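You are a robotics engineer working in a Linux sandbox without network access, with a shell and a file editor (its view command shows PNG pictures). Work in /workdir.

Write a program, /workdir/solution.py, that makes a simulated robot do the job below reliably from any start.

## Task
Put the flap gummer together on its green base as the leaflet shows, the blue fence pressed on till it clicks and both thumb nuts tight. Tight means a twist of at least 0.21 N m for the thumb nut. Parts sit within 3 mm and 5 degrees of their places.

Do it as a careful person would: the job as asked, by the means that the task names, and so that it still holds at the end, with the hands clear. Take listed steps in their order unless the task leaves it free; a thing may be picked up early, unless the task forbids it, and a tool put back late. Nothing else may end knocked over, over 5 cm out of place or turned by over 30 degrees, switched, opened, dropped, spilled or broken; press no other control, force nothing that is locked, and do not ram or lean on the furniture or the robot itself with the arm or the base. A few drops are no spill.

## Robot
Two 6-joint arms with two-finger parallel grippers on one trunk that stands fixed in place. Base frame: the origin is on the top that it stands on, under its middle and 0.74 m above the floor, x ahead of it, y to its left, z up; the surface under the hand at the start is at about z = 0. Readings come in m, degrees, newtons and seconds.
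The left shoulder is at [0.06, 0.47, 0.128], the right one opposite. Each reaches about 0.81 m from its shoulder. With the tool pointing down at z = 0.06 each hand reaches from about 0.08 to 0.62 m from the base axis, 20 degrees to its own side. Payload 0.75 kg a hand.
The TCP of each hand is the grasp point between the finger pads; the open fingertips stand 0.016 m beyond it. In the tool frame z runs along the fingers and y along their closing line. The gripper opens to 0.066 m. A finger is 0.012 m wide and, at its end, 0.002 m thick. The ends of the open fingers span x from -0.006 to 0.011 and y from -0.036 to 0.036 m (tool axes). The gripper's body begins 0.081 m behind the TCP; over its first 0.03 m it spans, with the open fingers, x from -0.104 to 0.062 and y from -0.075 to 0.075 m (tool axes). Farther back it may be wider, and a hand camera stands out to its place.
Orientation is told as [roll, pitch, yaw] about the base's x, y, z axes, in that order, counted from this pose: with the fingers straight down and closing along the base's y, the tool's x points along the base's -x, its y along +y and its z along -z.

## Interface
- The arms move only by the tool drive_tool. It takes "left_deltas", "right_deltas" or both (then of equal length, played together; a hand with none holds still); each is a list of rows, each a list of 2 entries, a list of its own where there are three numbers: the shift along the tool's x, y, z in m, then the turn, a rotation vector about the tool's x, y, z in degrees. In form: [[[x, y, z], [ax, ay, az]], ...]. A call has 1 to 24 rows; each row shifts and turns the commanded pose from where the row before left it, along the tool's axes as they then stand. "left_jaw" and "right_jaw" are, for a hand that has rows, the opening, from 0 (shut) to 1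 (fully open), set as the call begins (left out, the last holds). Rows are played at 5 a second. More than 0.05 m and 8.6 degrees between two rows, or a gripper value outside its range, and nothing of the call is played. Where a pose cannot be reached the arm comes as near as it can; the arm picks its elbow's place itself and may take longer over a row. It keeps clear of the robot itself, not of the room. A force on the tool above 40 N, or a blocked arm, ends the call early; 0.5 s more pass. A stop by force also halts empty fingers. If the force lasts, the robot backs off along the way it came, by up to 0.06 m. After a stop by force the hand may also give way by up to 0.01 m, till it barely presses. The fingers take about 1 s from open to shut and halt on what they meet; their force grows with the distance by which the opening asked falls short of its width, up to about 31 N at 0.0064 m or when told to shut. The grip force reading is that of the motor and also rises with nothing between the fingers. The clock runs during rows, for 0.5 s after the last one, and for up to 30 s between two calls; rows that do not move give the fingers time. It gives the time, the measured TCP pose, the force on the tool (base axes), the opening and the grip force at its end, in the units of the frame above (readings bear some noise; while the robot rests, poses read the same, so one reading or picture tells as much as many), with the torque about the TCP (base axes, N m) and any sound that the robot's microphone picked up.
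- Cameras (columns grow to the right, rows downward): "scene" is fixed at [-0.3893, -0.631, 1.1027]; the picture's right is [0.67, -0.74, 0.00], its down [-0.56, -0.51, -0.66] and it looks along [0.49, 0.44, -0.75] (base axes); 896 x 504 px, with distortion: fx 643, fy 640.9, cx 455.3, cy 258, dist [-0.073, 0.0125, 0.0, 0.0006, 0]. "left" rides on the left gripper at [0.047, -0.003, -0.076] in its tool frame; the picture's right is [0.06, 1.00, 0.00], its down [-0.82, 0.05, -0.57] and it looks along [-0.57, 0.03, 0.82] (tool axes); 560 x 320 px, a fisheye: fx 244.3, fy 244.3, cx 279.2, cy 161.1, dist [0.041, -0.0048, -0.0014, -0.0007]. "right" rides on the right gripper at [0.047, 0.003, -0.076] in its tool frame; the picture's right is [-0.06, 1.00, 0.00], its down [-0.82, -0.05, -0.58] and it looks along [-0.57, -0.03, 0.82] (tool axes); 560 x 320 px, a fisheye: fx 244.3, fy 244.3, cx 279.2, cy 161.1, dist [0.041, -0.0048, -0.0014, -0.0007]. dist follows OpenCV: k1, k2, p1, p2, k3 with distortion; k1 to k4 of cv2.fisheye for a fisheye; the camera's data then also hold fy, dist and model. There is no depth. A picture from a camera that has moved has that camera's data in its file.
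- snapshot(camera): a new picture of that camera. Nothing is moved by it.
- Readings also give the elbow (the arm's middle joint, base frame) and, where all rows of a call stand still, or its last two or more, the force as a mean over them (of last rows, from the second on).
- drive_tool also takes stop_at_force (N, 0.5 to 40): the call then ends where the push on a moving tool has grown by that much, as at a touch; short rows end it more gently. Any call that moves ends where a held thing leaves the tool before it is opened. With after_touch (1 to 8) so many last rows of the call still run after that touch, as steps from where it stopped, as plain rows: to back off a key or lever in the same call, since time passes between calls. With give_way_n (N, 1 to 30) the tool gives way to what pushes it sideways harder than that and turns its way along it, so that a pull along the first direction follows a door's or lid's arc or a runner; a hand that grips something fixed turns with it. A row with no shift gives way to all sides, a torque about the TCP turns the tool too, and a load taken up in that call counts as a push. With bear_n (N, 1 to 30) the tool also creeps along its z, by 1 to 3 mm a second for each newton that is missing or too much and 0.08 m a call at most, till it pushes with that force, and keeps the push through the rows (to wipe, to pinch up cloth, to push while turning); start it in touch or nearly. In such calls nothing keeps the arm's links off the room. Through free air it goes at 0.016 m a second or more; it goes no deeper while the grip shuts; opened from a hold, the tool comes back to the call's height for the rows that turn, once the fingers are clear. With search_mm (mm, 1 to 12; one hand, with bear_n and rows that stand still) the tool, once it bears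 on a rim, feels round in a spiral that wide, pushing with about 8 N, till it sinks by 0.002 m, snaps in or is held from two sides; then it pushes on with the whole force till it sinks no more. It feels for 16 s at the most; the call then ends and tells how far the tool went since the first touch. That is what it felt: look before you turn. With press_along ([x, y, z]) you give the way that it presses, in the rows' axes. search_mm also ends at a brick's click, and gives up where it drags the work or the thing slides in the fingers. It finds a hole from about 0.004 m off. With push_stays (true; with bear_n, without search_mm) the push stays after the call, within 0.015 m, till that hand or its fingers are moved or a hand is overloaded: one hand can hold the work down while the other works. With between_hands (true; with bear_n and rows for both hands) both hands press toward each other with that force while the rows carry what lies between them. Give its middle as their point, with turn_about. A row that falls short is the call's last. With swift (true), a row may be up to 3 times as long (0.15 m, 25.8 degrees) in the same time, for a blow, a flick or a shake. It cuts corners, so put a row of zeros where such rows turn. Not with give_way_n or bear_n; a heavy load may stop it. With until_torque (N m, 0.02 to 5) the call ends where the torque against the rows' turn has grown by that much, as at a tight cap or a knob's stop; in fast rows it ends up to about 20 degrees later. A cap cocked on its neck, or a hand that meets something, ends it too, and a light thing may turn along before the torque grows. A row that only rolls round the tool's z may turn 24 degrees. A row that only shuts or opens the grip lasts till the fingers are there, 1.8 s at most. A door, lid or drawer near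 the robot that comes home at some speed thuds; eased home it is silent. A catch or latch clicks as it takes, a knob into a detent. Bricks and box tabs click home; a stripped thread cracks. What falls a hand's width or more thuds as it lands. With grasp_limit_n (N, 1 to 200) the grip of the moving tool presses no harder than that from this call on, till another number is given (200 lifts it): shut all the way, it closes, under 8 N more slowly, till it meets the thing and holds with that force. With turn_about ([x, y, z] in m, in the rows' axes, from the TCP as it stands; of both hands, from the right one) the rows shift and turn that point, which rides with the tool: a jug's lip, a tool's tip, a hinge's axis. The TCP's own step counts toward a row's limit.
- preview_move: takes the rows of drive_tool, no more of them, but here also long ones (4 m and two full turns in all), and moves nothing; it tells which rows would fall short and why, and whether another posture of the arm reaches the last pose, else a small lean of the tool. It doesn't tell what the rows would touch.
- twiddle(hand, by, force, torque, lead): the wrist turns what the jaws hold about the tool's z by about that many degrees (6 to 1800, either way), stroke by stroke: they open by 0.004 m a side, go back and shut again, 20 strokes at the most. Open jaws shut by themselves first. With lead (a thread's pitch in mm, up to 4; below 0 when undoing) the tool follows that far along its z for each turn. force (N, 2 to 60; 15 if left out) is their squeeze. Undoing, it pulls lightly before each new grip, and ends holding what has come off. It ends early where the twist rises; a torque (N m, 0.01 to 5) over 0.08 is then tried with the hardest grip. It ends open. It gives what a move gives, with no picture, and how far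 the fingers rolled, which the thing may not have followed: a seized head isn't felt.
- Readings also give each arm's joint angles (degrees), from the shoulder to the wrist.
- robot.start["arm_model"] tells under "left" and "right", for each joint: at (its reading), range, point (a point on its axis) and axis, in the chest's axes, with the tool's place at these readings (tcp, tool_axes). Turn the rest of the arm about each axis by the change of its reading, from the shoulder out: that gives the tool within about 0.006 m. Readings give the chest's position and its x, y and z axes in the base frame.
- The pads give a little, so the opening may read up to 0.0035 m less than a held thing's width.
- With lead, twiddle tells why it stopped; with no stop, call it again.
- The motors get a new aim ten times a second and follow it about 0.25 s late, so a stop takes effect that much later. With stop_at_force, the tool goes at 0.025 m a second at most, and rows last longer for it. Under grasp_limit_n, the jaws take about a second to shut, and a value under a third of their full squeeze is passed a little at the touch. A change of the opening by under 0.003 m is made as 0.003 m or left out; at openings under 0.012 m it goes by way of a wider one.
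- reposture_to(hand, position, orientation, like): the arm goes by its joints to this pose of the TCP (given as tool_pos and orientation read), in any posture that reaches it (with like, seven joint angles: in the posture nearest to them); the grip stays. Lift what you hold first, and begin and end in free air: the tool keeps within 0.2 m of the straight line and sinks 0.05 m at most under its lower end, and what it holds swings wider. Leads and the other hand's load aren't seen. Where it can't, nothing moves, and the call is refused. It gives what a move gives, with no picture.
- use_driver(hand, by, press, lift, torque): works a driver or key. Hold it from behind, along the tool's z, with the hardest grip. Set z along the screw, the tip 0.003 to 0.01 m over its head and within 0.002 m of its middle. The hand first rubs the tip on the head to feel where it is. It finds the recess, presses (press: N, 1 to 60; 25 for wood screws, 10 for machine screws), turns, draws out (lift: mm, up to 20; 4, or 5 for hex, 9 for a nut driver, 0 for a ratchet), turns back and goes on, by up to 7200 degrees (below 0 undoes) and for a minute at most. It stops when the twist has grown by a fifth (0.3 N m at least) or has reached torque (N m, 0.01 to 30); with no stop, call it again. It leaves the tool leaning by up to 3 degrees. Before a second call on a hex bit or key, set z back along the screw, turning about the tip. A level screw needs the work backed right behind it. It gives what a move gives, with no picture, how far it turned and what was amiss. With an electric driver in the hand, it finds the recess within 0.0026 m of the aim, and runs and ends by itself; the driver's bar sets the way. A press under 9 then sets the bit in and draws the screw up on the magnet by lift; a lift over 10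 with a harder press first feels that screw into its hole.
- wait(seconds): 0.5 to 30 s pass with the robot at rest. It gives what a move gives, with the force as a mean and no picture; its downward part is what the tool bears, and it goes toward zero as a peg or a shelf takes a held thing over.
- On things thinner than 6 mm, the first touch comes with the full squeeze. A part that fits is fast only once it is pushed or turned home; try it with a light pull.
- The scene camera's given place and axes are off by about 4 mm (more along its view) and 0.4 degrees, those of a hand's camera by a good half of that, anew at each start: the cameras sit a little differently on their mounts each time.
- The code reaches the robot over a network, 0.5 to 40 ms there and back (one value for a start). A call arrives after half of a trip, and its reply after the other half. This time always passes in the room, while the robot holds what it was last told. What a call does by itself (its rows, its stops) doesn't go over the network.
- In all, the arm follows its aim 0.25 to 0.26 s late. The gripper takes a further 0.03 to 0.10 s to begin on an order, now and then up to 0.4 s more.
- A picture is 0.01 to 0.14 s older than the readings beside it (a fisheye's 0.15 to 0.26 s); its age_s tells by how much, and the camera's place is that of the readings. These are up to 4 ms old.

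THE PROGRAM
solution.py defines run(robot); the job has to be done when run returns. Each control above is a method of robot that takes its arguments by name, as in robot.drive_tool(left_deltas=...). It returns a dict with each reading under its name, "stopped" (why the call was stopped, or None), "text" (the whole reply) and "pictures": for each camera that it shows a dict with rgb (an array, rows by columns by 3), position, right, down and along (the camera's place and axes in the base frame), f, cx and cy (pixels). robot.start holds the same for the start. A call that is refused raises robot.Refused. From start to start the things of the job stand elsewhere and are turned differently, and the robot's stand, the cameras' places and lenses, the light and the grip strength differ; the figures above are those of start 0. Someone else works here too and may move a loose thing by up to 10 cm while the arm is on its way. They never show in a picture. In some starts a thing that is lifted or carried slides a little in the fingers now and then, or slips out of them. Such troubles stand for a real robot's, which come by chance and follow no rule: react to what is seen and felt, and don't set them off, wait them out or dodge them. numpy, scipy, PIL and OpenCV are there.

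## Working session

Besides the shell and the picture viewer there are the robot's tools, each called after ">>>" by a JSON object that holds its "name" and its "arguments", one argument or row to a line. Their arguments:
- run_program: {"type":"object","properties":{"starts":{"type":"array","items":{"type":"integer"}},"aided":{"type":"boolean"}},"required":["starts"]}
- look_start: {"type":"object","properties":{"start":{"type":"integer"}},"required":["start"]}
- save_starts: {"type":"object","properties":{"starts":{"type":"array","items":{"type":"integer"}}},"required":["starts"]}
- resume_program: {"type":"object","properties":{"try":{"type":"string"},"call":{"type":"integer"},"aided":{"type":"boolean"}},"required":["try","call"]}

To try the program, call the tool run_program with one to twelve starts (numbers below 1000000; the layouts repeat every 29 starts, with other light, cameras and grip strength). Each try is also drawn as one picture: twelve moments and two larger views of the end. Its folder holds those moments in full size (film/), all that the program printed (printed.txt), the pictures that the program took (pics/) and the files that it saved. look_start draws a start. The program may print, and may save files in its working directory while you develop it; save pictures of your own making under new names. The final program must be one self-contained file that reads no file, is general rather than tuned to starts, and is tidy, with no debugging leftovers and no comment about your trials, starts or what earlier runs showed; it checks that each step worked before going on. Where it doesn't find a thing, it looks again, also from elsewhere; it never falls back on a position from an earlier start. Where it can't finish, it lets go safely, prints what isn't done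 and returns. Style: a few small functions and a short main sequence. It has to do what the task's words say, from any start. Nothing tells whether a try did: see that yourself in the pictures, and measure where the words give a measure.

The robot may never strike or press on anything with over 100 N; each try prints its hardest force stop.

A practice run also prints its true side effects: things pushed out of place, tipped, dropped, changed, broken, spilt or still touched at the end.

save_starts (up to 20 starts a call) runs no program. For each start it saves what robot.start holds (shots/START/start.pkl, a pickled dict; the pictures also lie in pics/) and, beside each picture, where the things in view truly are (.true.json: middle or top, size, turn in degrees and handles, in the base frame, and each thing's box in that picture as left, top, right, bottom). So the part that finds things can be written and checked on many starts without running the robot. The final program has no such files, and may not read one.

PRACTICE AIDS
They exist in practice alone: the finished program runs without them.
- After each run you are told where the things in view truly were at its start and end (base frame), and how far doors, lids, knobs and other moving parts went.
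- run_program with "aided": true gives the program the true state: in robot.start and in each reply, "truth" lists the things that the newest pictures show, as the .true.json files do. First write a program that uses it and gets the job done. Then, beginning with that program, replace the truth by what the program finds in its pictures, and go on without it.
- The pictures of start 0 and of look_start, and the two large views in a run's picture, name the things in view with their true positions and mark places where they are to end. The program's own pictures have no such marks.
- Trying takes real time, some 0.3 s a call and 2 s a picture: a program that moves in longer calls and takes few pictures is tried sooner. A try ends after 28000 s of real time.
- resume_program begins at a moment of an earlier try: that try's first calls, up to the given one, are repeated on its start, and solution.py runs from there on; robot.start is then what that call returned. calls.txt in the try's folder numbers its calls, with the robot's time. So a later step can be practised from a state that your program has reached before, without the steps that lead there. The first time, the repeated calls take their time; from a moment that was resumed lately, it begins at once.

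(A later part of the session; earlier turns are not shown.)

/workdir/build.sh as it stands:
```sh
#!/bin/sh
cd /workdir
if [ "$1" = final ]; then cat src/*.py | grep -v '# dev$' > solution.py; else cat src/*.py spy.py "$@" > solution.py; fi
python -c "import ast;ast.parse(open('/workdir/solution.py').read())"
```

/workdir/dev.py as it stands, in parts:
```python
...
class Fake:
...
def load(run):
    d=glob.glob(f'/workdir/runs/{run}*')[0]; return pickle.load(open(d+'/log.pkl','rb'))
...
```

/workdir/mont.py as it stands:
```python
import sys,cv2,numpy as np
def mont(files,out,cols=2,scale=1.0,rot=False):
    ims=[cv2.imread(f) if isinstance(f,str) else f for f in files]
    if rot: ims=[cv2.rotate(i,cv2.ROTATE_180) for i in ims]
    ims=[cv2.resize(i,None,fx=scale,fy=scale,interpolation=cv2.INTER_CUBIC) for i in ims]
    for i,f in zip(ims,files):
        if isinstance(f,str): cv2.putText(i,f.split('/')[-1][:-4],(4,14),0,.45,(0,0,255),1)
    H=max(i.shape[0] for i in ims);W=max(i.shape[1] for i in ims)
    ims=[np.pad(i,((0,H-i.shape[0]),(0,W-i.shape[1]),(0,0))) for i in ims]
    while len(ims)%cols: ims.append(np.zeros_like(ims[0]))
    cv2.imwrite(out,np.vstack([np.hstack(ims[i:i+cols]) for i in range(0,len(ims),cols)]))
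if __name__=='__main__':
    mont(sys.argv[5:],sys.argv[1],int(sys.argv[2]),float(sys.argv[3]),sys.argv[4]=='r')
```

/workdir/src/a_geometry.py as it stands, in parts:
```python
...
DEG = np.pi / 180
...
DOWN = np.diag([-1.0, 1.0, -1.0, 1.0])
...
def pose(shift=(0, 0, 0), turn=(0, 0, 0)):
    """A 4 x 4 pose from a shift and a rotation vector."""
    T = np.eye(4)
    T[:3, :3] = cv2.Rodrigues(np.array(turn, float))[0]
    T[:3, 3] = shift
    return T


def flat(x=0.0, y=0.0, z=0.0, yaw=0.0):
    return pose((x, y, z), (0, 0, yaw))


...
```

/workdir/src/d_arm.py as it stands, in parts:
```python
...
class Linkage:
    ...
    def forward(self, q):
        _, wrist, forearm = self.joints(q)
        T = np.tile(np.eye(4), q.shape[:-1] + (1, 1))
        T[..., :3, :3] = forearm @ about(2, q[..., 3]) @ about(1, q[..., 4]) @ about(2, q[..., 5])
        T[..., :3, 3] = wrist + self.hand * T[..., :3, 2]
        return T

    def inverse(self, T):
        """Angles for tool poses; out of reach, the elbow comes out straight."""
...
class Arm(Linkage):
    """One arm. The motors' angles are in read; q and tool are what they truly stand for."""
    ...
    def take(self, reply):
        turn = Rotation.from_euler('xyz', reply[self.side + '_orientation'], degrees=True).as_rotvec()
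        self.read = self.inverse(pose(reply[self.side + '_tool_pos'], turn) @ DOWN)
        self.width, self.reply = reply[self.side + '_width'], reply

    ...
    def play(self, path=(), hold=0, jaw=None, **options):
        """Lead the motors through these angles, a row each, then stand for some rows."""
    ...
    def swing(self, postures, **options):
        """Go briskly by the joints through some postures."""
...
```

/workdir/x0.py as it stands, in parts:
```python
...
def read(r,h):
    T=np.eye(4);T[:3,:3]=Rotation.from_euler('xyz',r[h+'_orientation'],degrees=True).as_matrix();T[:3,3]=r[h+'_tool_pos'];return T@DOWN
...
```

```bash
cd /workdir; cut -c1-190 runs/012_start6/printed.txt | sed -n '1,175p' | grep -v '^$'
```

```text
  63 base [315.9 52.7 0.0 | 0.0 0.0 -0.2]
  63 offsets [-0.1 -0.4  0.7  1.4 -1.2  1.2  0.4]
  63 offsets [-1.2 -0.4  0.2  3.3 -1.   1.6  0. ]
  63 gumming roller [75.7 245.8 18.9 | -1.7 -3.1 -57.2]
  63 rubber roller [486.0 453.2 27.7 | 0.3 -0.4 77.2]
  63 paste pan [470.1 203.1 -2.6 | 0.0 0.0 39.1]
  63 feed board [362.5 527.4 1.0 | 0.0 0.0 142.8]
  63 delivery board [498.4 410.1 2.2 | 0.0 0.0 87.7]
  63 tie bar [596.4 397.9 -0.3 | 0.0 0.0 73.8]
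  63 bearing block [412.2 -221.9 0.7 | 0.0 0.0 95.1]
  63 bearing block [138.2 -46.3 -1.9 | 0.0 0.0 168.7]
  63 bearing block [246.6 218.6 -1.9 | 0.0 0.0 5.0]
  63 bearing block [101.4 30.3 0.4 | 0.0 0.0 103.6]
  63 bearing cap [355.4 -271.8 -0.1 | 0.0 0.0 122.8]
  63 bearing cap [482.4 -90.8 -1.3 | 0.0 0.0 34.1]
  63 paper fence [343.7 -169.4 -1.1 | 0.0 0.0 117.6]
  63 thumb nut [71.2 -184.3 1.3 | 0.0 0.0 -0.0]
  63 thumb nut [472.9 28.4 1.1 | 0.0 0.0 0.0]
  63 roller rest [286.1 336.4 -0.8 | 0.0 0.0 90.5]
  63 MOVE paste pan left score -1.0 seat grip [-13.9 0.0 29.7 | 9.4 0.0 179.8] from [470.1 203.1 -2.6 | 0.0 0.0 39.1] to [315.9 52.7 12.0 | 0.0 0.0 89.8]
  65    follow 0.99 0.78 126 [2.4 2.0 1.0 | 0.2 -0.0 -0.3]
  67    follow 0.99 0.75 171 [-0.6 0.6 -1.0 | 0.4 0.2 -0.0]
  69    follow 1.00 0.74 199 [-0.4 -0.1 0.2 | 0.4 0.3 -0.1]
  69    grasp miss [-0.6 -0.4 -0.7 | -0.4 0.1 -0.1]
  70    width 51.1 [0.3 -0.4 -1.5 | -0.2 0.1 -0.1]
  72    held 0.76 124 [0.1 -0.2 1.1 | -0.1 0.2 0.1]
  74    held 0.99 160 [-1.7 -0.0 0.3 | -0.1 -0.6 0.1]
  74    base 0.89 239 [-0.2 1.4 -3.5 | 0.1 0.0 0.2]
  74   over seat [-3.3 -0.4 82.1 | 0.0 -0.8 -0.5]
  76    held 1.00 166 [-0.3 0.0 0.2 | -0.0 0.5 -0.1]
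  76    base 0.90 549 [0.6 0.3 2.1 | -0.1 -0.0 -0.1]
  76   over seat [0.7 2.3 15.1 | 0.1 -0.1 -0.1]
  78    held 1.00 165 [-0.0 -0.0 -0.0 | -0.0 -0.0 0.0]
  78    base 0.90 566 [0.1 0.2 -0.1 | 0.0 -0.0 -0.0]
  78   over seat [0.8 1.4 7.3 | 0.3 -0.2 -0.1]
  81    held 1.00 165 [0.0 -0.0 -0.0 | 0.0 0.0 -0.0]
  81    base 0.91 554 [-0.0 -0.2 -0.1 | -0.0 -0.0 0.0]
  81   over seat [-0.3 -1.0 9.2 | 0.1 0.0 0.2]
  84    held 1.00 165 [-0.0 -0.0 -0.0 | -0.0 -0.0 0.0]
  84    base 0.91 552 [-0.2 0.2 -0.2 | 0.0 0.1 -0.0]
  84   over seat [-1.3 0.1 8.5 | -0.1 0.1 -0.1]
  87    held 1.00 165 [0.0 0.0 0.0 | 0.0 -0.0 -0.0]
  87    base 0.90 559 [0.2 -0.2 0.4 | -0.0 -0.1 0.0]
  87   over seat [0.3 -1.1 9.3 | 0.3 0.0 0.2]
  90       bear 3 {} F [-0.2, 3.6, 7.7] 
  90   sunk [-1.3 -0.9 5.2 | -0.3 -0.2 0.0]
  91       bear 3 {} F [1.1, 0.1, 3.2] 
  91   sunk [-1.3 -0.9 5.3 | -0.3 -0.2 0.0]
  92       bear 6 {'search_mm': 3} F [2.0, -2.7, 2.3] {'stopped': 'stopped in row 4 (left hand): it sank and bears again, or is held from two sides; the commanded pose is now the measured on
  93       bear 3 {} F [1.3, -1.1, 6.2] 
  93   sunk [-1.6 -0.2 -0.0 | -0.3 0.3 -0.2]
  95    held 1.00 165 [-0.0 0.0 0.1 | 0.0 -0.1 -0.0]
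  95    base 0.88 555 [-0.1 0.4 0.1 | 0.0 -0.1 -0.0]
  95   in seat [-1.2 -0.4 0.0 | -0.1 0.3 -0.2]
  99   check base 0.87 part 1.00 0.76 121 [-0.5 -0.6 0.5 | 0.0 0.5 -0.4]
  99 MOVE bearing block left score -1.2 seat grip [5.8 0.0 41.0 | -20.4 -0.0 178.8] from [246.6 218.6 -1.9 | 0.0 0.0 5.0] to [315.8 125.6 12.0 | 0.0 0.0 -0.1]
 102    follow 0.91 0.84 182 [-0.7 3.2 -0.4 | -0.1 0.3 -0.1]
 104    follow 0.87 0.71 203 [0.6 -0.6 1.8 | 0.2 0.0 0.2]
 106    follow 0.80 0.58 219 [0.0 0.1 0.1 | 0.1 0.1 0.1]
 108    follow 0.83 0.60 225 [-0.0 0.0 0.2 | 0.1 0.1 -0.1]
 109    grasp miss [1.0 2.3 -4.1 | -0.6 0.1 -0.0]
 110    width 17.4 [1.8 1.6 0.2 | -0.2 0.2 0.2]
 112    held 0.62 152 [-1.1 -0.3 0.4 | -0.0 0.0 0.6]
 112    held wide 0.63 153 [-1.1 -0.4 0.4 | -0.1 0.0 0.8]
 114    held 0.66 160 [0.1 -0.0 0.2 | -0.0 -0.0 0.4]
 114    held wide 0.66 160 [0.1 -0.0 0.2 | -0.1 -0.1 0.4]
 114    base 0.86 479 [-0.2 1.0 0.2 | 0.0 -0.1 -0.4]
 114   over seat [-3.1 1.5 130.3 | 1.2 0.7 0.9]
 116    held 0.68 167 [-0.0 -0.1 0.0 | -0.0 0.0 0.2]
 116    held wide 0.68 167 [-0.0 -0.1 0.0 | -0.1 0.1 0.2]
 116    base 0.88 492 [-0.4 0.8 -0.9 | 0.1 0.1 0.3]
 116   over seat [-0.5 2.3 120.7 | 0.9 0.6 -0.2]
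 119    held 0.68 167 [-0.0 -0.1 -0.0 | -0.0 0.0 0.1]
 119    held wide 0.69 168 [-0.0 -0.1 -0.0 | -0.1 0.0 0.1]
 119    base 0.88 495 [0.2 -0.0 0.6 | -0.0 0.0 0.0]
 119   over seat [-1.3 2.8 115.9 | 0.1 0.2 -0.0]
 122    held 0.72 175 [0.0 -0.1 0.0 | -0.1 0.0 0.0]
 122    held wide 0.72 175 [0.0 -0.1 0.0 | -0.1 0.0 0.1]
 122    base 0.87 461 [-0.3 -0.1 0.3 | 0.1 -0.2 0.1]
 122   over seat [1.4 0.9 116.3 | 0.1 0.2 0.1]
 125    held 0.70 169 [-0.0 -0.0 -0.0 | -0.0 -0.0 -0.0]
 125    held wide 0.70 169 [-0.0 -0.0 -0.0 | -0.1 -0.0 -0.0]
 125    base 0.87 491 [0.2 -0.2 -0.2 | -0.2 0.1 -0.1]
 125   over seat [-1.1 2.0 115.9 | 0.3 -0.0 -0.2]
 128    held 0.68 167 [-0.0 0.0 0.0 | -0.0 0.0 -0.0]
 128    held wide 0.68 167 [-0.0 -0.0 0.0 | -0.0 0.0 -0.0]
 128    base 0.87 496 [-0.1 0.1 0.1 | 0.1 0.1 0.0]
 128   over seat [-1.0 2.4 115.9 | 0.5 0.3 -0.1]
 131       bear 3 {} F [-0.3, -1.5, 5.3] 
 131   sunk [0.8 -3.9 115.8 | -1.2 -0.6 -0.1]
 132       bear 3 {} F [-0.6, 0.0, 4.7] 
 132   sunk [0.9 -3.8 115.8 | -1.2 -0.6 -0.1]
 133       bear 6 {'search_mm': 3} F [3.3, -2.5, 2.6] {'the left tool went since the first touch': [-0.0029, 0.003, -0.0571]}
 134       bear 3 {} F [2.9, -2.5, 3.3] 
 134   sunk [-1.5 -0.9 49.2 | -1.9 -1.0 -0.1]
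 135       bear 3 {} F [2.5, -3.4, 3.9] 
 135   sunk [-1.2 -1.0 47.5 | -1.9 -1.0 0.0]
 136       bear 3 {} F [2.7, -3.1, 4.0] 
 136   sunk [-1.3 -1.1 45.2 | -1.9 -0.9 0.0]
 137       bear 3 {} F [3.6, -1.9, 3.6] 
 137   sunk [-1.4 -0.9 41.9 | -1.9 -0.9 -0.0]
 138       bear 3 {} F [4.0, -2.9, 3.5] 
 138   sunk [-1.4 -1.1 39.6 | -1.9 -0.9 -0.0]
 139       bear 3 {} F [3.5, -2.7, 3.4] 
 139   sunk [-1.5 -1.0 36.7 | -1.9 -0.9 -0.0]
 140       bear 3 {} F [3.8, -3.1, 3.1] 
 140   sunk [-1.4 -0.9 34.1 | -1.9 -0.9 -0.0]
 141       bear 3 {} F [3.4, -2.6, 3.8] 
 141   sunk [-1.6 -1.2 31.5 | -1.9 -0.9 -0.0]
 142       bear 3 {} F [3.5, -2.1, 3.4] 
 142   sunk [-1.4 -1.0 29.1 | -1.9 -0.9 -0.1]
 143       bear 3 {} F [3.0, -2.5, 3.3] 
 143   sunk [-1.4 -1.0 26.8 | -1.9 -0.9 -0.1]
 144       bear 3 {} F [3.5, -2.9, 4.3] 
 144   sunk [-1.1 -1.0 24.7 | -1.9 -0.9 -0.1]
 145       bear 3 {} F [3.3, -2.5, 3.1] 
 145   sunk [-1.5 -0.9 19.1 | -1.8 -0.8 -0.2]
 146       bear 3 {} F [3.1, -2.3, 3.4] 
 146   sunk [-1.5 -1.1 15.5 | -1.7 -0.7 -0.2]
 147       bear 3 {} F [2.4, -0.7, 3.6] 
 147   sunk [-1.6 -0.9 11.6 | -1.7 -0.7 -0.2]
 148       bear 3 {} F [2.5, -2.6, 3.2] 
 148   sunk [-1.5 -1.0 9.0 | -1.7 -0.7 -0.2]
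 149       bear 3 {} F [2.5, -1.0, 3.4] 
 149   sunk [-1.5 -1.0 6.4 | -1.7 -0.6 -0.2]
 150       bear 3 {} F [3.3, -1.9, 3.2] 
 150   sunk [-1.6 -0.9 4.3 | -1.7 -0.6 -0.2]
 151       bear 3 {} F [2.9, -1.1, 3.5] 
 151   sunk [-1.4 -0.9 2.8 | -1.7 -0.6 -0.2]
 152       bear 3 {} F [3.4, -2.6, 3.7] 
 152   sunk [-1.5 -1.0 1.5 | -1.7 -0.6 -0.2]
 153       bear 3 {} F [3.3, -2.0, 3.7] 
 153   sunk [-1.5 -0.7 0.1 | -1.7 -0.6 -0.2]
 155    held 0.71 118 [-0.2 0.1 0.1 | 0.0 0.4 -0.2]
 155    held wide 0.70 128 [-2.8 0.3 -1.7 | 0.1 4.1 -0.1]
 155    base 0.75 626 [-0.2 0.4 -0.1 | 0.1 -0.0 0.1]
 155   in seat [-0.3 -0.5 0.2 | -1.7 -0.2 -0.5]
 159   check base 0.80 part 0.83 0.79 143 [-1.2 -0.3 0.1 | 0.6 0.9 -0.4]
 159 MOVE bearing block right score -1.3 seat grip [5.8 0.0 41.0 | -20.4 -0.0 178.8] from [412.2 -221.9 0.7 | 0.0 0.0 95.1] to [315.6 -19.0 12.0 | 0.0 0.0 -0.1]
 163    follow 0.79 0.77 175 [-1.1 0.5 -1.0 | 0.0 0.2 0.2]
 165    follow 0.89 0.54 222 [-0.5 0.5 1.2 | -0.0 -0.0 0.0]
 167    follow 0.76 0.44 227 [-0.3 0.1 0.4 | -0.0 0.2 0.0]
 169    follow 0.77 0.50 256 [0.0 -0.2 -0.3 | 0.1 0.5 -0.1]
 170    grasp miss [0.8 2.7 -3.2 | -0.6 -0.2 0.0]
 171    width 17.4 [-2.0 -0.4 1.6 | 0.0 -0.5 0.3]
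 173    held 0.55 161 [-0.2 0.2 0.3 | 0.0 1.4 -0.2]
 173    held wide 0.57 169 [-0.4 0.2 0.3 | 0.0 1.8 -0.1]
 176    held 0.76 199 [0.8 -0.1 0.4 | 0.0 -1.4 -0.1]
 176    base 0.86 496 [-0.7 -0.6 0.8 | 0.3 0.0 0.4]
 176   over seat [-3.4 0.7 139.9 | -0.3 -1.3 -0.0]
 178    held 0.73 192 [0.0 0.0 0.1 | 0.0 -0.0 -0.0]
 178    held wide 0.73 194 [0.0 0.0 0.1 | 0.1 -0.1 -0.0]
 178    base 0.88 612 [0.3 -0.1 -0.3 | 0.0 -0.1 -0.3]
 178   over seat [-2.8 2.5 121.0 | -0.2 -0.2 1.0]
 181    held 0.72 190 [-0.0 0.0 0.0 | 0.0 0.0 0.0]
 181    held wide 0.73 192 [-0.0 0.0 0.0 | 0.1 0.0 0.0]
 181    base 0.88 600 [-0.3 -0.1 0.2 | -0.0 0.1 0.0]
 181   over seat [-1.3 0.9 114.3 | 0.1 0.2 0.1]
 184    held 0.67 178 [0.0 0.0 -0.0 | 0.0 -0.1 -0.0]
 184    held wide 0.67 178 [0.0 0.0 -0.0 | 0.0 -0.1 -0.0]
 184    base 0.86 550 [0.6 1.0 0.1 | 0.1 -0.1 -0.0]
 184   over seat [2.4 2.6 117.7 | 0.7 -0.4 -0.2]
 187    held 0.69 184 [0.0 0.0 -0.0 | 0.0 -0.1 0.0]
 187    held wide 0.69 184 [0.0 0.0 -0.1 | 0.0 -0.1 0.0]
 187    base 0.88 588 [-0.3 -0.9 -0.1 | -0.1 0.1 0.0]
 187   over seat [0.5 5.1 118.5 | 0.9 -0.6 0.6]
 190    held 0.68 181 [-0.0 0.0 -0.0 | 0.0 0.0 -0.0]
 190    held wide 0.68 181 [-0.0 0.0 -0.0 | 0.0 0.0 -0.0]
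 190    base 0.86 557 [-0.1 0.5 0.2 | 0.0 -0.0 -0.1]
 190   over seat [1.7 5.1 120.4 | 1.3 -0.4 0.3]
 193       bear 3 {} F [0.6, 1.7, 2.6] 
 193   sunk [0.3 -1.2 50.5 | -0.2 -0.1 -0.5]
 194       bear 3 {} F [-0.5, 1.1, 2.0] 
 194   sunk [1.1 -1.5 0.8 | -0.2 -0.3 -1.0]
 196    held 0.74 124 [-0.0 -0.1 -0.1 | -0.0 0.1 0.1]
```

```bash
cd /workdir && cut -c1-190 runs/012_start1/printed.txt | sed -n '20,125p' | grep -v '^$'
```

```text
  58 MOVE paste pan left score -2.0 seat grip [-27.0 0.0 29.0 | 0.0 0.0 180.0] from [344.6 294.8 -4.5 | 0.0 0.0 92.4] to [265.1 101.9 12.0 | 0.0 0.0 90.0]
  61    follow 1.00 0.80 133 [1.6 -1.0 5.1 | -0.1 -0.2 0.2]
  63    follow 0.98 0.73 163 [-0.0 -0.1 -0.5 | -0.1 0.0 -0.1]
  65    follow 1.00 0.68 196 [-0.3 0.0 -0.0 | -0.2 0.3 0.0]
  65    grasp miss [0.7 0.3 -0.9 | 0.0 0.0 -0.3]
  66    width 50.9 [0.9 0.4 -1.1 | -0.1 -0.0 -0.3]
  68    held 1.00 156 [-0.5 0.1 0.1 | 0.2 0.2 0.2]
  70    held 0.99 156 [0.3 -0.1 0.2 | -0.1 -0.4 0.1]
  70    base 0.88 291 [0.5 1.5 -0.8 | 0.2 -0.0 0.3]
  70   over seat [-2.1 -2.3 78.4 | -0.5 -0.4 -0.1]
  72    held 0.99 155 [-0.4 -0.0 0.0 | -0.1 0.0 -0.0]
  72    base 0.90 431 [0.2 0.4 0.8 | -0.1 0.1 -0.1]
  72   over seat [2.0 1.7 13.9 | -0.2 -0.6 0.0]
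  74    held 1.00 156 [-0.0 -0.0 0.0 | -0.1 0.0 -0.0]
  74    base 0.92 428 [0.3 0.2 -0.2 | -0.0 0.0 0.0]
  74   over seat [-0.7 0.4 7.9 | -0.4 -0.1 -0.1]
  75       bear 3 {} F [0.4, 0.1, 9.1] 
  75   sunk [-1.8 0.4 0.6 | -0.3 0.1 -0.1]
  77    held 1.00 156 [0.1 -0.0 0.1 | -0.0 -0.1 -0.0]
  77    base 0.89 388 [-0.3 -0.1 0.3 | -0.1 -0.0 -0.0]
  77   in seat [-0.9 -0.2 0.3 | -0.5 -0.1 -0.1]
  81   check base 0.88 part 1.00 0.80 118 [-0.8 -0.1 -0.0 | -0.1 0.2 -0.1]
  81 MOVE bearing block left score -1.2 seat grip [5.8 0.0 41.0 | -20.4 -0.0 178.8] from [421.0 179.1 -0.5 | 0.0 0.0 59.2] to [265.7 173.4 12.0 | 0.0 0.0 -0.1]
  84    follow 0.83 0.77 152 [0.3 0.1 0.8 | 0.1 0.1 -0.3]
  86    follow 0.86 0.69 209 [0.5 0.9 -1.2 | 0.0 0.2 0.3]
  88    follow 0.75 0.58 205 [-0.2 -0.3 0.5 | 0.1 0.5 -0.1]
  90    follow 0.73 0.60 199 [-0.2 -0.3 1.5 | -0.1 0.4 -0.1]
  91    grasp miss [1.0 4.6 -8.0 | -1.1 -0.1 0.0]
  92    width 17.5 [0.6 0.7 -3.4 | -0.5 -0.5 -0.2]
  94    held 0.53 134 [-0.7 -0.1 0.4 | -0.0 0.3 0.3]
  94    held wide 0.55 137 [-1.3 -0.2 -0.1 | -0.0 1.1 0.3]
  96    held 0.72 181 [0.1 -0.0 -0.0 | -0.0 -0.2 0.1]
  96    held wide 0.72 181 [0.1 -0.0 -0.0 | -0.1 -0.2 0.1]
  96    base 0.88 447 [0.4 0.8 -0.6 | 0.2 -0.2 -0.1]
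  96   over seat [1.0 1.1 133.9 | 0.8 0.5 0.3]
  98    held 0.73 183 [-0.0 -0.0 -0.0 | -0.0 0.0 0.0]
  98    held wide 0.73 184 [-0.0 -0.0 -0.1 | -0.1 0.0 0.0]
  98    base 0.90 468 [0.4 -0.4 0.4 | -0.2 0.0 0.2]
  98   over seat [0.9 1.8 125.4 | 0.4 -0.1 -0.4]
 100    held 0.70 178 [0.0 -0.0 0.0 | -0.0 -0.1 0.0]
 100    held wide 0.70 178 [0.0 -0.0 0.0 | -0.1 -0.1 0.0]
 100    base 0.90 494 [0.0 0.3 -0.3 | 0.0 -0.0 0.0]
 100   over seat [-0.6 1.2 113.8 | 0.4 0.3 -0.4]
 103    held 0.70 177 [-0.0 -0.0 -0.1 | -0.1 -0.0 -0.0]
 103    held wide 0.70 177 [-0.0 -0.0 -0.1 | -0.1 -0.0 -0.0]
 103    base 0.91 511 [-0.1 -0.1 0.5 | -0.1 0.2 -0.1]
 103   over seat [-1.2 2.1 115.4 | 0.5 -0.1 0.1]
 106    held 0.71 178 [-0.0 -0.0 0.1 | -0.0 0.0 0.0]
 106    held wide 0.71 179 [-0.0 -0.0 0.1 | -0.0 0.1 0.0]
 106    base 0.89 483 [0.0 0.1 0.2 | 0.1 -0.1 0.1]
 106   over seat [0.7 4.5 115.2 | 0.5 0.4 -0.2]
 109    held 0.71 179 [0.0 -0.0 -0.0 | -0.0 -0.0 -0.0]
 109    held wide 0.72 180 [0.0 -0.0 -0.0 | -0.0 0.0 -0.0]
 109    base 0.91 518 [-0.0 -0.1 -0.5 | -0.1 0.1 -0.1]
 109   over seat [-0.5 2.6 117.0 | 0.6 -0.1 0.1]
 112       bear 3 {} F [0.5, -0.8, 6.1] 
 112   sunk [2.6 -4.7 115.7 | -1.7 -0.5 0.1]
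 113       bear 3 {} F [0.5, -1.5, 5.2] 
 113   sunk [2.7 -4.6 115.7 | -1.7 -0.5 0.2]
 114       bear 6 {'search_mm': 3} F [0.0, 2.0, 8.1] {'the left tool went since the first touch': [0.0052, -0.0013, 0.0]}
 115       bear 3 {} F [0.6, 2.1, 4.5] 
 115   sunk [7.8 -6.3 115.9 | -1.9 -1.1 0.9]
 116       bear 6 {'search_mm': 3} F [-2.9, 0.0, 7.3] {'the left tool went since the first touch': [-0.0014, 0.0018, 0.0]}
 117       bear 3 {} F [-3.5, 0.5, 4.4] 
 117   sunk [7.1 -4.3 115.8 | -2.3 -0.9 0.1]
 118       bear 6 {'search_mm': 3} F [-2.7, 3.2, 8.1] {'the left tool went since the first touch': [0.0026, -0.0016, 0.0]}
 120    held 0.72 182 [-0.1 -0.1 0.1 | 0.0 0.1 0.0]
 120    held wide 0.72 182 [-0.1 -0.1 0.1 | 0.0 0.1 0.0]
 120    base 0.84 426 [-0.2 -0.3 0.8 | 0.4 -0.1 0.1]
 120   in seat [11.6 -4.8 114.3 | -2.8 -0.9 -0.6]
 124   check base 0.88 part 0.10 0.04 9 [1.6 0.3 -0.1 | -0.1 1.0 -2.4]
 124 MOVE bearing block right score -3.0 seat grip [5.8 0.0 41.0 | -20.4 -0.0 178.8] from [259.3 -78.3 -0.4 | 0.0 0.0 -3.5] to [265.7 29.4 12.0 | 0.0 0.0 -0.1]
 128    follow 0.84 0.78 193 [-1.3 3.6 0.3 | 0.0 0.2 0.2]
 130    follow 0.83 0.55 196 [-0.4 -1.0 0.9 | 0.1 0.1 0.0]
 132    follow 0.76 0.48 213 [-0.5 -0.2 -1.2 | -0.1 0.2 0.2]
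 134    follow 0.79 0.49 226 [0.2 0.0 1.4 | 0.1 0.2 -0.2]
 135    grasp miss [-1.2 -2.1 -5.2 | 0.6 -0.7 0.2]
 136    width 17.5 [0.3 -3.4 -2.1 | 1.1 -0.3 0.5]
 138    held 0.61 175 [-1.4 0.2 -0.2 | 0.0 1.8 -0.5]
 138    held wide 0.68 193 [-2.0 0.2 -0.2 | 0.1 2.9 -0.5]
 140    held 0.70 162 [0.5 -0.1 0.4 | 0.0 -0.4 -0.1]
 140    held wide 0.67 193 [1.2 -0.1 0.7 | 0.0 -1.5 -0.2]
 140    base 0.71 398 [-1.0 0.8 2.0 | 0.6 0.0 0.0]
 140   over seat [2.6 -2.3 132.8 | -2.1 -1.0 -0.4]
 142    held 0.69 197 [0.7 0.1 0.2 | 0.0 -1.0 -0.1]
 142    held wide 0.68 194 [0.7 0.1 0.2 | 0.1 -1.2 -0.1]
 142    base 0.74 468 [-0.2 -1.0 0.0 | -0.0 -0.0 0.1]
 142   over seat [1.4 1.1 116.2 | -1.3 -1.6 0.3]
 145    held 0.63 180 [0.0 -0.0 0.1 | -0.0 -0.1 0.0]
 145    held wide 0.64 183 [0.0 -0.0 0.1 | 0.0 -0.1 0.0]
 145    base 0.74 488 [-0.3 0.1 -1.0 | 0.0 0.1 0.0]
 145   over seat [0.1 -0.8 114.9 | -0.9 -0.6 0.5]
 148    held 0.62 178 [-0.0 0.0 -0.0 | 0.0 0.0 -0.1]
 148    held wide 0.62 179 [-0.0 0.0 -0.0 | 0.1 0.1 -0.0]
 148    base 0.75 465 [0.3 -0.1 0.7 | -0.0 -0.1 0.0]
 148   over seat [1.7 1.6 116.4 | -0.1 -0.6 -0.0]
 151    held 0.63 180 [0.0 0.0 0.1 | 0.0 -0.0 0.0]
 151    held wide 0.65 186 [0.0 0.0 0.1 | 0.0 -0.0 0.1]
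 151    base 0.75 474 [-0.1 0.1 0.0 | 0.1 -0.0 -0.0]
 151   over seat [2.2 0.5 116.7 | -0.7 -0.5 0.2]
 154    held 0.65 187 [-0.0 -0.0 -0.1 | -0.0 0.0 0.0]
 154    held wide 0.65 186 [-0.0 -0.0 -0.1 | -0.0 0.0 0.0]
 154    base 0.74 465 [-0.3 0.2 0.2 | -0.1 0.0 0.0]
 154   over seat [2.7 0.1 116.3 | -0.2 -0.9 0.1]
 157       bear 3 {} F [-0.8, -3.0, 0.8] 
 157   sunk [1.8 -0.2 116.3 | 0.2 -0.8 0.2]
```

```bash
cd /workdir && cat > lag.py <<'EOF'
from dev import *
def trace(run):
    """yield (n, side, path of commanded joint angles incl. start, read before, read after, kw, reply) for calls with known command"""
    st,log=load(run); rb=Fake(st); arms={h:Arm(rb,h) for h in('left','right')}; cmd={h:a.forward(a.read) for h,a in arms.items()}; out=[]
    for n,(name,kw,r) in enumerate(log):
        if isinstance(r,str) or name in('snapshot','preview_move'): continue
        side=kw.get('hand') or ('left' if 'left_deltas' in kw else 'right'); a=arms[side]; before=a.read; a.take(r)
        if name=='reposture_to':
            cmd[side]=pose(kw['position'],Rotation.from_euler('xyz',kw['orientation'],degrees=True).as_rotvec())@DOWN
            out.append((n+1,side,a.inverse(np.array([cmd[side]]*2)),before,a.read,dict(kw,rep=1),r)); continue
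        if name!='drive_tool' or 'bear_n' in kw or r['stopped'] or any('out of reach' in k for k in r):
            cmd[side]=None; continue
        if cmd[side] is None: continue
        P=[cmd[side]]
        for s,t in kw[side+'_deltas']: P.append(P[-1]@pose(s,np.array(t)*DEG))
        cmd[side]=P[-1]; out.append((n+1,side,a.inverse(np.array(P)),before,a.read,kw,r))
    return out
if __name__=='__main__':
    np.set_printoptions(precision=2,suppress=True,linewidth=250,formatter={'float':lambda x:'%6.2f'%x})
    for n,side,q,b,a,kw,r in trace(sys.argv[1]):
        if int(sys.argv[2])<=n<=int(sys.argv[3]):
            print('%3d'%n,side[0],'%2d'%(len(q)-1),'dcmd',(q[-1]-q[0])/DEG,'dread',(a-b)/DEG,'lag',(q[-1]-a)/DEG,'q',(a/DEG).round()[[1,2,4]],'rep' if 'rep' in kw else '')
EOF
python lag.py 012_start6 63 195
```

```text
 64 l  7 dcmd [-19.72  18.09   0.31  -5.99 -16.23 -10.39] dread [-19.86  17.38   0.40  -5.54 -15.77 -10.50] lag [  0.24  -0.27   0.83   0.08  -0.77   0.02] q [ 42.00  62.00  80.00] 
 66 l  6 dcmd [  0.76   2.16   4.88   0.20  -6.47   1.59] dread [  0.65   2.00   4.94  -0.09  -6.83   1.54] lag [  0.35  -0.10   0.77   0.37  -0.41   0.07] q [ 44.00  67.00  73.00] 
 68 l  6 dcmd [  0.01   1.44   1.63  -0.01  -3.21   0.32] dread [ -0.01   1.39   1.29   0.04  -2.82   0.31] lag [  0.36  -0.05   1.11   0.32  -0.81   0.08] q [ 45.00  68.00  70.00] 
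 70 l  2 dcmd [  0.00   0.00   0.00   0.00   0.00   0.00] dread [  0.00   0.09   0.07  -0.01  -0.16   0.02] lag [  0.36  -0.14   1.04   0.33  -0.65   0.05] q [ 45.00  68.00  70.00] 
 71 l  7 dcmd [  0.00  -4.57  -6.46   0.29   9.96  -1.23] dread [  0.01  -3.10  -5.60   0.27   9.96  -0.83] lag [  0.35  -1.61   0.17   0.35  -0.65  -0.34] q [ 42.00  63.00  80.00] 
 73 l 12 dcmd [-26.34  -1.77  -1.04   2.18  -3.16 -77.44] dread [-26.12  -3.15  -2.04   2.66  -3.05 -77.71] lag [  0.13  -0.23   1.17  -0.14  -0.76  -0.07] q [ 39.00  60.00  77.00] 
 75 l 18 dcmd [  0.52   2.70   8.87  -0.82 -11.76   1.09] dread [  0.20   2.34   9.05  -0.47 -11.63   0.67] lag [  0.45   0.13   0.99  -0.48  -0.88   0.35] q [ 41.00  70.00  65.00] 
 77 l  3 dcmd [  0.17   0.73   0.19   0.02  -0.64   0.10] dread [  0.12   0.79   0.18  -0.11  -0.69   0.14] lag [  0.49   0.07   1.00  -0.35  -0.83   0.31] q [ 42.00  70.00  64.00] 
 79 l  2 dcmd [  0.02  -1.40  -1.68   0.58   1.69  -0.49] dread [  0.11  -0.04  -0.92   0.26   1.66  -0.10] lag [  0.40  -1.30   0.23  -0.03  -0.80  -0.08] q [ 42.00  69.00  66.00] 
 80 l  3 dcmd [  0.02  -0.07   1.25  -0.38  -1.74   0.43] dread [  0.01   0.07   0.50  -0.14  -1.70  -0.05] lag [  0.41  -1.43   0.98  -0.28  -0.83   0.39] q [ 42.00  69.00  64.00] 
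 82 l  2 dcmd [ -0.65  -0.56  -1.28   0.43   1.71  -0.02] dread [ -0.21  -0.58  -0.23   0.43   1.42  -0.07] lag [ -0.03  -1.42  -0.06  -0.28  -0.54   0.44] q [ 41.00  69.00  66.00] 
 83 l  3 dcmd [  0.42   2.00   1.25  -0.48  -1.74   0.22] dread [  0.01   0.53   0.54  -0.42  -1.79   0.19] lag [  0.37   0.05   0.66  -0.34  -0.48   0.46] q [ 42.00  70.00  64.00] 
 85 l  2 dcmd [  0.11  -1.32  -1.26  -0.03   1.81  -0.61] dread [ -0.02   0.04  -0.43  -0.07   1.74  -0.16] lag [  0.50  -1.31  -0.17  -0.31  -0.41   0.01] q [ 42.00  69.00  66.00] 
 86 l  2 dcmd [  0.20  -0.08   1.25  -0.09  -1.65   0.43] dread [  0.34   0.03   0.10  -0.23  -1.19   0.19] lag [  0.37  -1.42   0.98  -0.16  -0.88   0.24] q [ 42.00  69.00  64.00] 
 88 l  2 dcmd [ -0.73  -0.57  -1.30   0.58   1.64  -0.50] dread [ -0.23  -0.57  -0.11   0.47   1.13  -0.21] lag [ -0.14  -1.42  -0.21  -0.06  -0.36  -0.05] q [ 42.00  69.00  66.00] 
 89 l  3 dcmd [  0.07   1.99   1.25  -0.38  -1.60   0.43] dread [ -0.07   0.68   0.12   0.01  -0.95  -0.12] lag [  0.01  -0.12   0.93  -0.46  -1.02   0.49] q [ 42.00  69.00  65.00] 
100 l  1 dcmd [  0.00   0.00   0.00   0.00   0.00   0.00] dread [  0.00  -0.08  -0.06   0.09  -0.14  -0.22] lag [  0.01  -0.89  -0.50   0.13   0.31  -0.15] q [ 38.00  62.00  75.00] rep
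101 l 13 dcmd [ -2.11 -31.37  50.00  17.28 -16.72  75.22] dread [ -1.93 -31.45  49.82  17.22 -16.48  74.55] lag [ -0.17  -0.81  -0.32   0.19   0.07   0.52] q [  6.00 112.00  59.00] 
103 l  6 dcmd [ -0.22   4.31   4.70   1.62  -8.29  -2.74] dread [ -0.26   3.57   4.35   1.71  -8.07  -2.17] lag [ -0.13  -0.07   0.02   0.10  -0.15  -0.06] q [ 10.00 117.00  50.00] 
105 l  5 dcmd [  0.67   2.51   1.30   0.95  -3.70  -1.76] dread [  0.13   2.74   1.23   0.87  -3.41  -1.89] lag [  0.41  -0.31   0.10   0.17  -0.44   0.07] q [ 13.00 118.00  47.00] 
107 l  3 dcmd [ -0.08  -0.85  -0.70   0.09  -0.24   0.04] dread [  0.07  -0.01   0.03   0.31  -0.42  -0.06] lag [  0.27  -1.16  -0.63  -0.05  -0.26   0.17] q [ 13.00 118.00  47.00] 
109 l  3 dcmd [ -0.08  -0.56  -0.30  -0.45   0.68   0.50] dread [ -0.05  -0.68  -0.02  -0.31   0.24   0.11] lag [  0.24  -1.04  -0.91  -0.19   0.17   0.57] q [ 12.00 118.00  47.00] 
110 l  2 dcmd [  0.00   0.00   0.00   0.00   0.00   0.00] dread [  0.05  -0.01  -0.05  -0.12   0.17   0.14] lag [  0.19  -1.03  -0.86  -0.07   0.00   0.43] q [ 12.00 118.00  47.00] 
111 l  6 dcmd [  0.00  -6.86  -5.70  -2.69  12.36   4.17] dread [ -0.05  -6.96  -5.42  -2.96  12.41   4.64] lag [  0.24  -0.92  -1.14   0.20  -0.05  -0.04] q [  5.00 112.00  59.00] 
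113 l  7 dcmd [  2.05  17.08 -37.58  -2.66  19.56  12.98] dread [  1.73  16.59 -37.45  -2.31  19.52  12.28] lag [  0.56  -0.42  -1.27  -0.14  -0.01   0.66] q [ 22.00  75.00  79.00] 
115 l  3 dcmd [  0.34  -0.74   3.06  -0.05  -2.54   0.72] dread [  0.46   0.06   1.95  -0.14  -2.39   1.04] lag [  0.43  -1.23  -0.16  -0.05  -0.17   0.35] q [ 22.00  77.00  77.00] 
117 l  2 dcmd [ -0.64  -0.55   0.01   0.36  -0.44  -0.86] dread [  0.01  -0.29   0.20   0.29  -0.62  -0.24] lag [ -0.22  -1.49  -0.36   0.02   0.01  -0.27] q [ 21.00  77.00  76.00] 
118 l  3 dcmd [ -0.01  -0.01   1.59  -0.28  -1.15  -0.35] dread [ -0.06  -0.39   1.50  -0.18  -1.28  -0.29] lag [ -0.17  -1.11  -0.27  -0.08   0.14  -0.32] q [ 21.00  78.00  75.00] 
120 l  3 dcmd [ -0.13   1.41  -1.89   0.06   1.72   0.81] dread [ -0.02   0.41  -0.69  -0.08   1.54   0.25] lag [ -0.29  -0.11  -1.48   0.06   0.31   0.24] q [ 22.00  78.00  76.00] 
121 l  3 dcmd [  0.58  -0.03   0.43   0.29  -1.60  -0.61] dread [ -0.05   0.16  -0.14   0.37  -1.20  -0.45] lag [  0.34  -0.31  -0.91  -0.02  -0.10   0.08] q [ 22.00  78.00  75.00] 
123 l  3 dcmd [ -0.63  -0.81  -1.04   0.06   1.74   0.36] dread [  0.02   0.03  -0.74  -0.12   1.55   0.18] lag [ -0.31  -1.15  -1.20   0.16   0.10   0.27] q [ 22.00  77.00  77.00] 
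124 l  2 dcmd [ -0.10  -0.23   2.34   0.24  -1.60  -0.61] dread [ -0.18  -0.47   1.45   0.25  -1.83  -0.02] lag [ -0.23  -0.92  -0.31   0.15   0.32  -0.32] q [ 21.00  78.00  75.00] 
126 l  3 dcmd [  0.67  -0.05  -1.76  -0.64   1.47   0.80] dread [  0.12   0.03  -0.98  -0.46   1.63   0.30] lag [  0.32  -1.01  -1.09  -0.03   0.16   0.18] q [ 21.00  77.00  76.00] 
127 l  3 dcmd [  0.11   1.36   1.77   0.42  -1.60  -0.61] dread [  0.03   0.24   0.58   0.20  -1.13  -0.15] lag [  0.40   0.12   0.11   0.19  -0.31  -0.27] q [ 22.00  78.00  75.00] 
129 l  3 dcmd [ -0.55  -1.00  -1.87   0.00   1.76  -0.03] dread [ -0.08  -0.01  -0.29   0.25   1.16  -0.38] lag [ -0.06  -0.87  -1.47  -0.05   0.28   0.08] q [ 21.00  78.00  76.00] 
130 l  3 dcmd [  0.42   0.05   0.43  -0.33  -1.60   0.36] dread [  0.05   0.01  -0.21  -0.47  -0.79  -0.00] lag [  0.31  -0.83  -0.84   0.08  -0.53   0.44] q [ 22.00  77.00  76.00] 
160 l  1 dcmd [  0.00   0.00   0.00   0.00   0.00   0.00] dread [  0.17  -0.01  -0.18  -0.16  -0.46   0.24] lag [  0.28  -0.82  -0.85  -0.01   0.27   0.22] q [ 20.00  76.00  77.00] rep
161 l 14 dcmd [ 45.06 -23.26  15.78 -10.63  17.38 -64.91] dread [ 44.77 -23.47  15.08 -10.38  17.52 -64.48] lag [  0.57  -0.61  -0.16  -0.27   0.13  -0.20] q [ -4.00  91.00  94.00] 
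162 r  7 dcmd [ 17.53  18.10   3.30  13.25 -25.73  30.05] dread [ 18.37  17.71   2.47  12.63 -25.67  30.36] lag [ -0.07   0.87  -0.62  -0.36   0.79   0.76] q [ 25.00  86.00  64.00] 
164 r  7 dcmd [ -0.54   3.75   3.99   0.96  -6.78  -2.57] dread [ -0.25   3.90   3.87   1.47  -6.87  -2.45] lag [ -0.36   0.72  -0.51  -0.87   0.89   0.63] q [ 29.00  90.00  57.00] 
166 r  5 dcmd [ -0.11   1.50   1.57  -0.13  -3.08  -0.06] dread [ -0.20   1.82   1.06   0.17  -2.77  -0.58] lag [ -0.27   0.39  -0.01  -1.16   0.58   1.16] q [ 31.00  91.00  54.00] 
168 r  3 dcmd [  0.06  -1.47  -0.69  -0.00   0.73  -0.36] dread [ -0.04  -0.13  -0.03  -0.24   0.66  -0.07] lag [ -0.17  -0.94  -0.66  -0.93   0.65   0.86] q [ 31.00  91.00  55.00] 
170 r  3 dcmd [  0.04  -0.21  -0.43  -0.00   0.08   0.08] dread [  0.01  -0.19  -0.55   0.04   0.39   0.01] lag [ -0.14  -0.96  -0.55  -0.97   0.34   0.93] q [ 31.00  91.00  55.00] 
171 r  2 dcmd [  0.00   0.00   0.00   0.00   0.00   0.00] dread [ -0.02  -0.10  -0.08   0.01  -0.13  -0.09] lag [ -0.12  -0.86  -0.47  -0.98   0.46   1.03] q [ 31.00  91.00  55.00] 
172 r  6 dcmd [  0.00  -4.90  -5.26  -1.02   9.85   2.39] dread [  0.01  -5.08  -4.98  -1.36   9.84   2.35] lag [ -0.13  -0.68  -0.75  -0.64   0.48   1.07] q [ 25.00  86.00  65.00] 
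174 r 24 dcmd [ 24.36   8.72 -28.35 -18.34  19.76 -156.73] dread [ 24.28   7.05 -27.45 -18.79  19.35 -155.31] lag [ -0.04   0.99  -1.65  -0.19   0.88  -0.36] q [ 33.00  58.00  84.00] 
175 r 11 dcmd [ 10.66   7.54 -12.73  -8.29   4.75 -68.76] dread [ 10.81   7.73 -12.96  -8.39   5.03 -68.83] lag [ -0.20   0.80  -1.42  -0.10   0.59  -0.29] q [ 40.00  45.00  89.00] 
177 r  5 dcmd [ -1.01   0.53   3.34   1.79  -2.61  -0.56] dread [ -0.50   0.60   2.53   1.16  -2.84  -0.57] lag [ -0.71   0.74  -0.61   0.54   0.82  -0.28] q [ 41.00  48.00  87.00] 
179 r  2 dcmd [ -0.36  -0.02  -0.76   0.20   0.26   0.89] dread [ -0.32  -0.01   0.10   0.30   0.05   0.64] lag [ -0.74   0.72  -1.47   0.43   1.03  -0.03] q [ 41.00  48.00  87.00] 
180 r  2 dcmd [  0.00  -1.65   2.71  -0.03  -2.02   0.08] dread [ -0.10  -0.02   1.11   0.09  -1.06   0.08] lag [ -0.64  -0.90   0.13   0.32   0.07  -0.03] q [ 41.00  49.00  86.00] 
182 r  3 dcmd [ -0.03   0.94  -2.25  -0.56   1.99  -0.46] dread [ -0.05  -0.10  -0.31  -0.21   1.02  -0.24] lag [ -0.62   0.13  -1.81  -0.03   1.05  -0.25] q [ 41.00  49.00  87.00] 
183 r  2 dcmd [  0.02  -0.04   0.78   0.33  -1.82   0.64] dread [ -0.09   0.01  -0.13  -0.07  -1.45   0.50] lag [ -0.51   0.08  -0.91   0.37   0.68  -0.12] q [ 41.00  48.00  85.00] 
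185 r  2 dcmd [  0.84   0.24  -1.74   0.09   2.05  -0.62] dread [  0.25   0.04  -0.17   0.26   1.17  -0.04] lag [  0.08   0.28  -2.47   0.20   1.56  -0.70] q [ 41.00  48.00  86.00] 
186 r  2 dcmd [ -0.42   0.09   1.43  -0.48  -2.02  -0.04] dread [  0.03   0.03  -0.07  -0.20  -1.17  -0.61] lag [ -0.37   0.34  -0.96  -0.08   0.70  -0.12] q [ 41.00  48.00  85.00] 
188 r  2 dcmd [ -0.23   0.21  -1.33   0.51   2.14  -0.12] dread [ -0.08  -0.07   0.10   0.29   1.60  -0.04] lag [ -0.51   0.62  -2.39   0.15   1.24  -0.20] q [ 41.00  48.00  87.00] 
189 r  2 dcmd [ -0.16   0.06  -0.06  -0.05  -2.02   0.65] dread [ -0.18   0.11  -0.60   0.05  -1.32   0.21] lag [ -0.49   0.57  -1.86   0.05   0.54   0.24] q [ 41.00  48.00  85.00] 
191 r  2 dcmd [  0.06   0.28  -0.09  -0.34   2.09  -0.55] dread [  0.00  -0.08  -0.02  -0.46   1.22   0.00] lag [ -0.43   0.94  -1.92   0.17   1.41  -0.31] q [ 41.00  48.00  87.00] 
192 r  2 dcmd [  0.07   0.07   2.79   0.33  -2.02   0.64] dread [  0.09  -0.03   2.09   0.03  -1.71   0.24] lag [ -0.45   1.04  -1.23   0.47   1.09   0.09] q [ 41.00  50.00  85.00] 
```

```bash
cd /workdir && cat > x4.py <<'EOF'

def run(robot):
    out = []
    for side, T in (('left', flat(0.3, 0.12, 0.2, 0.5) @ DOWN), ('right', flat(0.33, -0.05, 0.18, 0) @ DOWN)):
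        a = Arm(robot, side); a.adrift = True
        if side == 'left':
            b = Arm(robot, 'right'); b.swing([b.inverse(flat(0.33, -0.41, 0.25) @ DOWN)]); keep = b
        else:
            prev.swing([prev.inverse(flat(0.33, 0.41, 0.25) @ DOWN)]); a = keep; a.adrift = True
        prev = a
        a.swing([a.inverse(T)], hold=2)
        def go(tag, path, hold):
            a.play(path, hold=hold); out.append((side, tag, a.command.copy(), a.read.copy(), a.reply[side + '_joint angles'], a.reply['t']))
        c0 = a.command.copy()
        for k in list(range(1, 13)) + list(range(11, -13, -1)) + list(range(-11, 1)):
            go('stair', [c0 + k * 0.2 * DEG * np.array([.6, 1, 1, .6, .6, .6])], 0)
        for rep in range(2):
            for s in (1, -1):
                go('step', [c0 + s * 1.5 * DEG], 0)
                for _ in range(3): go('wait', [], 1)
                go('wait', [], 15)
        W = np.array([.45, .8, .8, .45, .45, .45]) * DEG
        for s in (1, -1, 1, -1):
            go('step', [c0 + s * 1.5 * DEG], 1)
            go('dither1', [c0 + W * (-1) ** k * (1.8 - 1.5 * k / 15) for k in range(16)] + [c0], 1)
        for s in (1, -1, 1, -1):
            go('step', [c0 + s * 1.5 * DEG], 1)
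            go('dither2', [c0 + W * (-1) ** (k // 2) * (1.4 - 1.0 * (k // 2) / 9) for k in range(20)] + [c0], 1)
    _pickle.dump(out, open('lag.pkl', 'wb'))
EOF
./build.sh x4.py
```

```text
(no output)
```

>>> {"name": "run_program", "arguments": {
  "starts": [4],
  "aided": true
}}

```text
start 4: the program crashed; ended at 48 s after 57 calls; force stops 0; side effects: none; picture: runs/013_start4/film.png
truly, at the start (base frame, m): paste pan middle [0.168, 0.154, 0.011], turned -122.0 degrees; bearing block middle [0.159, 0.03, 0.018], turned -80.0 degrees; bearing block middle [0.423, -0.238, 0.018], turned -36.0 degrees; bearing block middle [0.158, -0.244, 0.018], turned -114.0 degrees; bearing block middle [0.326, -0.251, 0.018], turned 12.0 degrees; gumming roller middle [0.341, 0.365, 0.023], turned 3.0 degrees; rubber roller middle [0.296, 0.23, 0.018], turned -164.0 degrees; feed board middle [0.144, 0.307, 0.01], turned -94.0 degrees; delivery board middle [0.498, 0.371, 0.005], turned 92.0 degrees; bearing cap middle [0.48, 0.138, 0.008], turned -162.0 degrees; bearing cap middle [0.584, -0.195, 0.008], turned 55.0 degrees; tie bar middle [0.423, 0.059, 0.005], turned 97.0 degrees; paper fence middle [0.267, -0.233, 0.008], turned -32.0 degrees; thumb nut middle [0.085, -0.23, 0.008], turned -149.0 degrees; thumb nut middle [0.471, -0.116, 0.008], turned 63.0 degrees; roller rest middle [0.282, 0.335, 0.018], turned -90.0 degrees
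truly, at the end (base frame, m): paste pan middle [0.168, 0.154, 0.011], turned -122.0 degrees; bearing block middle [0.159, 0.03, 0.018], turned -80.0 degrees; bearing block middle [0.423, -0.238, 0.018], turned -36.0 degrees; bearing block middle [0.158, -0.244, 0.018], turned -114.0 degrees; bearing block middle [0.326, -0.251, 0.018], turned 12.0 degrees; gumming roller middle [0.341, 0.365, 0.023], turned 3.0 degrees; rubber roller middle [0.296, 0.23, 0.018], turned -164.0 degrees; feed board middle [0.144, 0.307, 0.01], turned -94.0 degrees; delivery board middle [0.498, 0.371, 0.005], turned 92.0 degrees; bearing cap middle [0.48, 0.138, 0.008], turned -162.0 degrees; bearing cap middle [0.584, -0.195, 0.008], turned 55.0 degrees; tie bar middle [0.423, 0.059, 0.005], turned 97.0 degrees; paper fence middle [0.267, -0.233, 0.008], turned -32.0 degrees; thumb nut middle [0.085, -0.23, 0.008], turned -149.0 degrees; thumb nut middle [0.471, -0.116, 0.008], turned 63.0 degrees; letter f block middle [0.383, -0.44, 0.012], turned -92.0 degrees
Traceback (most recent call last):
  File "solution.py", line 1541, in run
    go('step', [c0 + s * 1.5 * DEG], 0)
    ~~^^^^^^^^^^^^^^^^^^^^^^^^^^^^^^^^^
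  File "solution.py", line 1535, in go
    a.play(path, hold=hold); out.append((side, tag, a.command.copy(), a.read.copy(), a.reply[side + '_joint angles'], a.reply['t']))
    ~~~~~~^^^^^^^^^^^^^^^^^
  File "solution.py", line 746, in play
    self.take(self.robot.drive_tool(**{self.side + '_deltas': rows[first:first + 24]}, **options))
              ~~~~~~~~~~~~~~~~~~~~~^^^^^^^^^^^^^^^^^^^^^^^^^^^^^^^^^^^^^^^^^^^^^^^^^^^^^^^^^^^^^^
Refused: row 1 steps farther than a row can; nothing moved
```

```bash
cd /workdir && sed -i "s/\[c0 + s \* 1.5 \* DEG\]/[c0, c0 + s * 1.5 * DEG]/g" x4.py && ./build.sh x4.py
```

```text
(no output)
```

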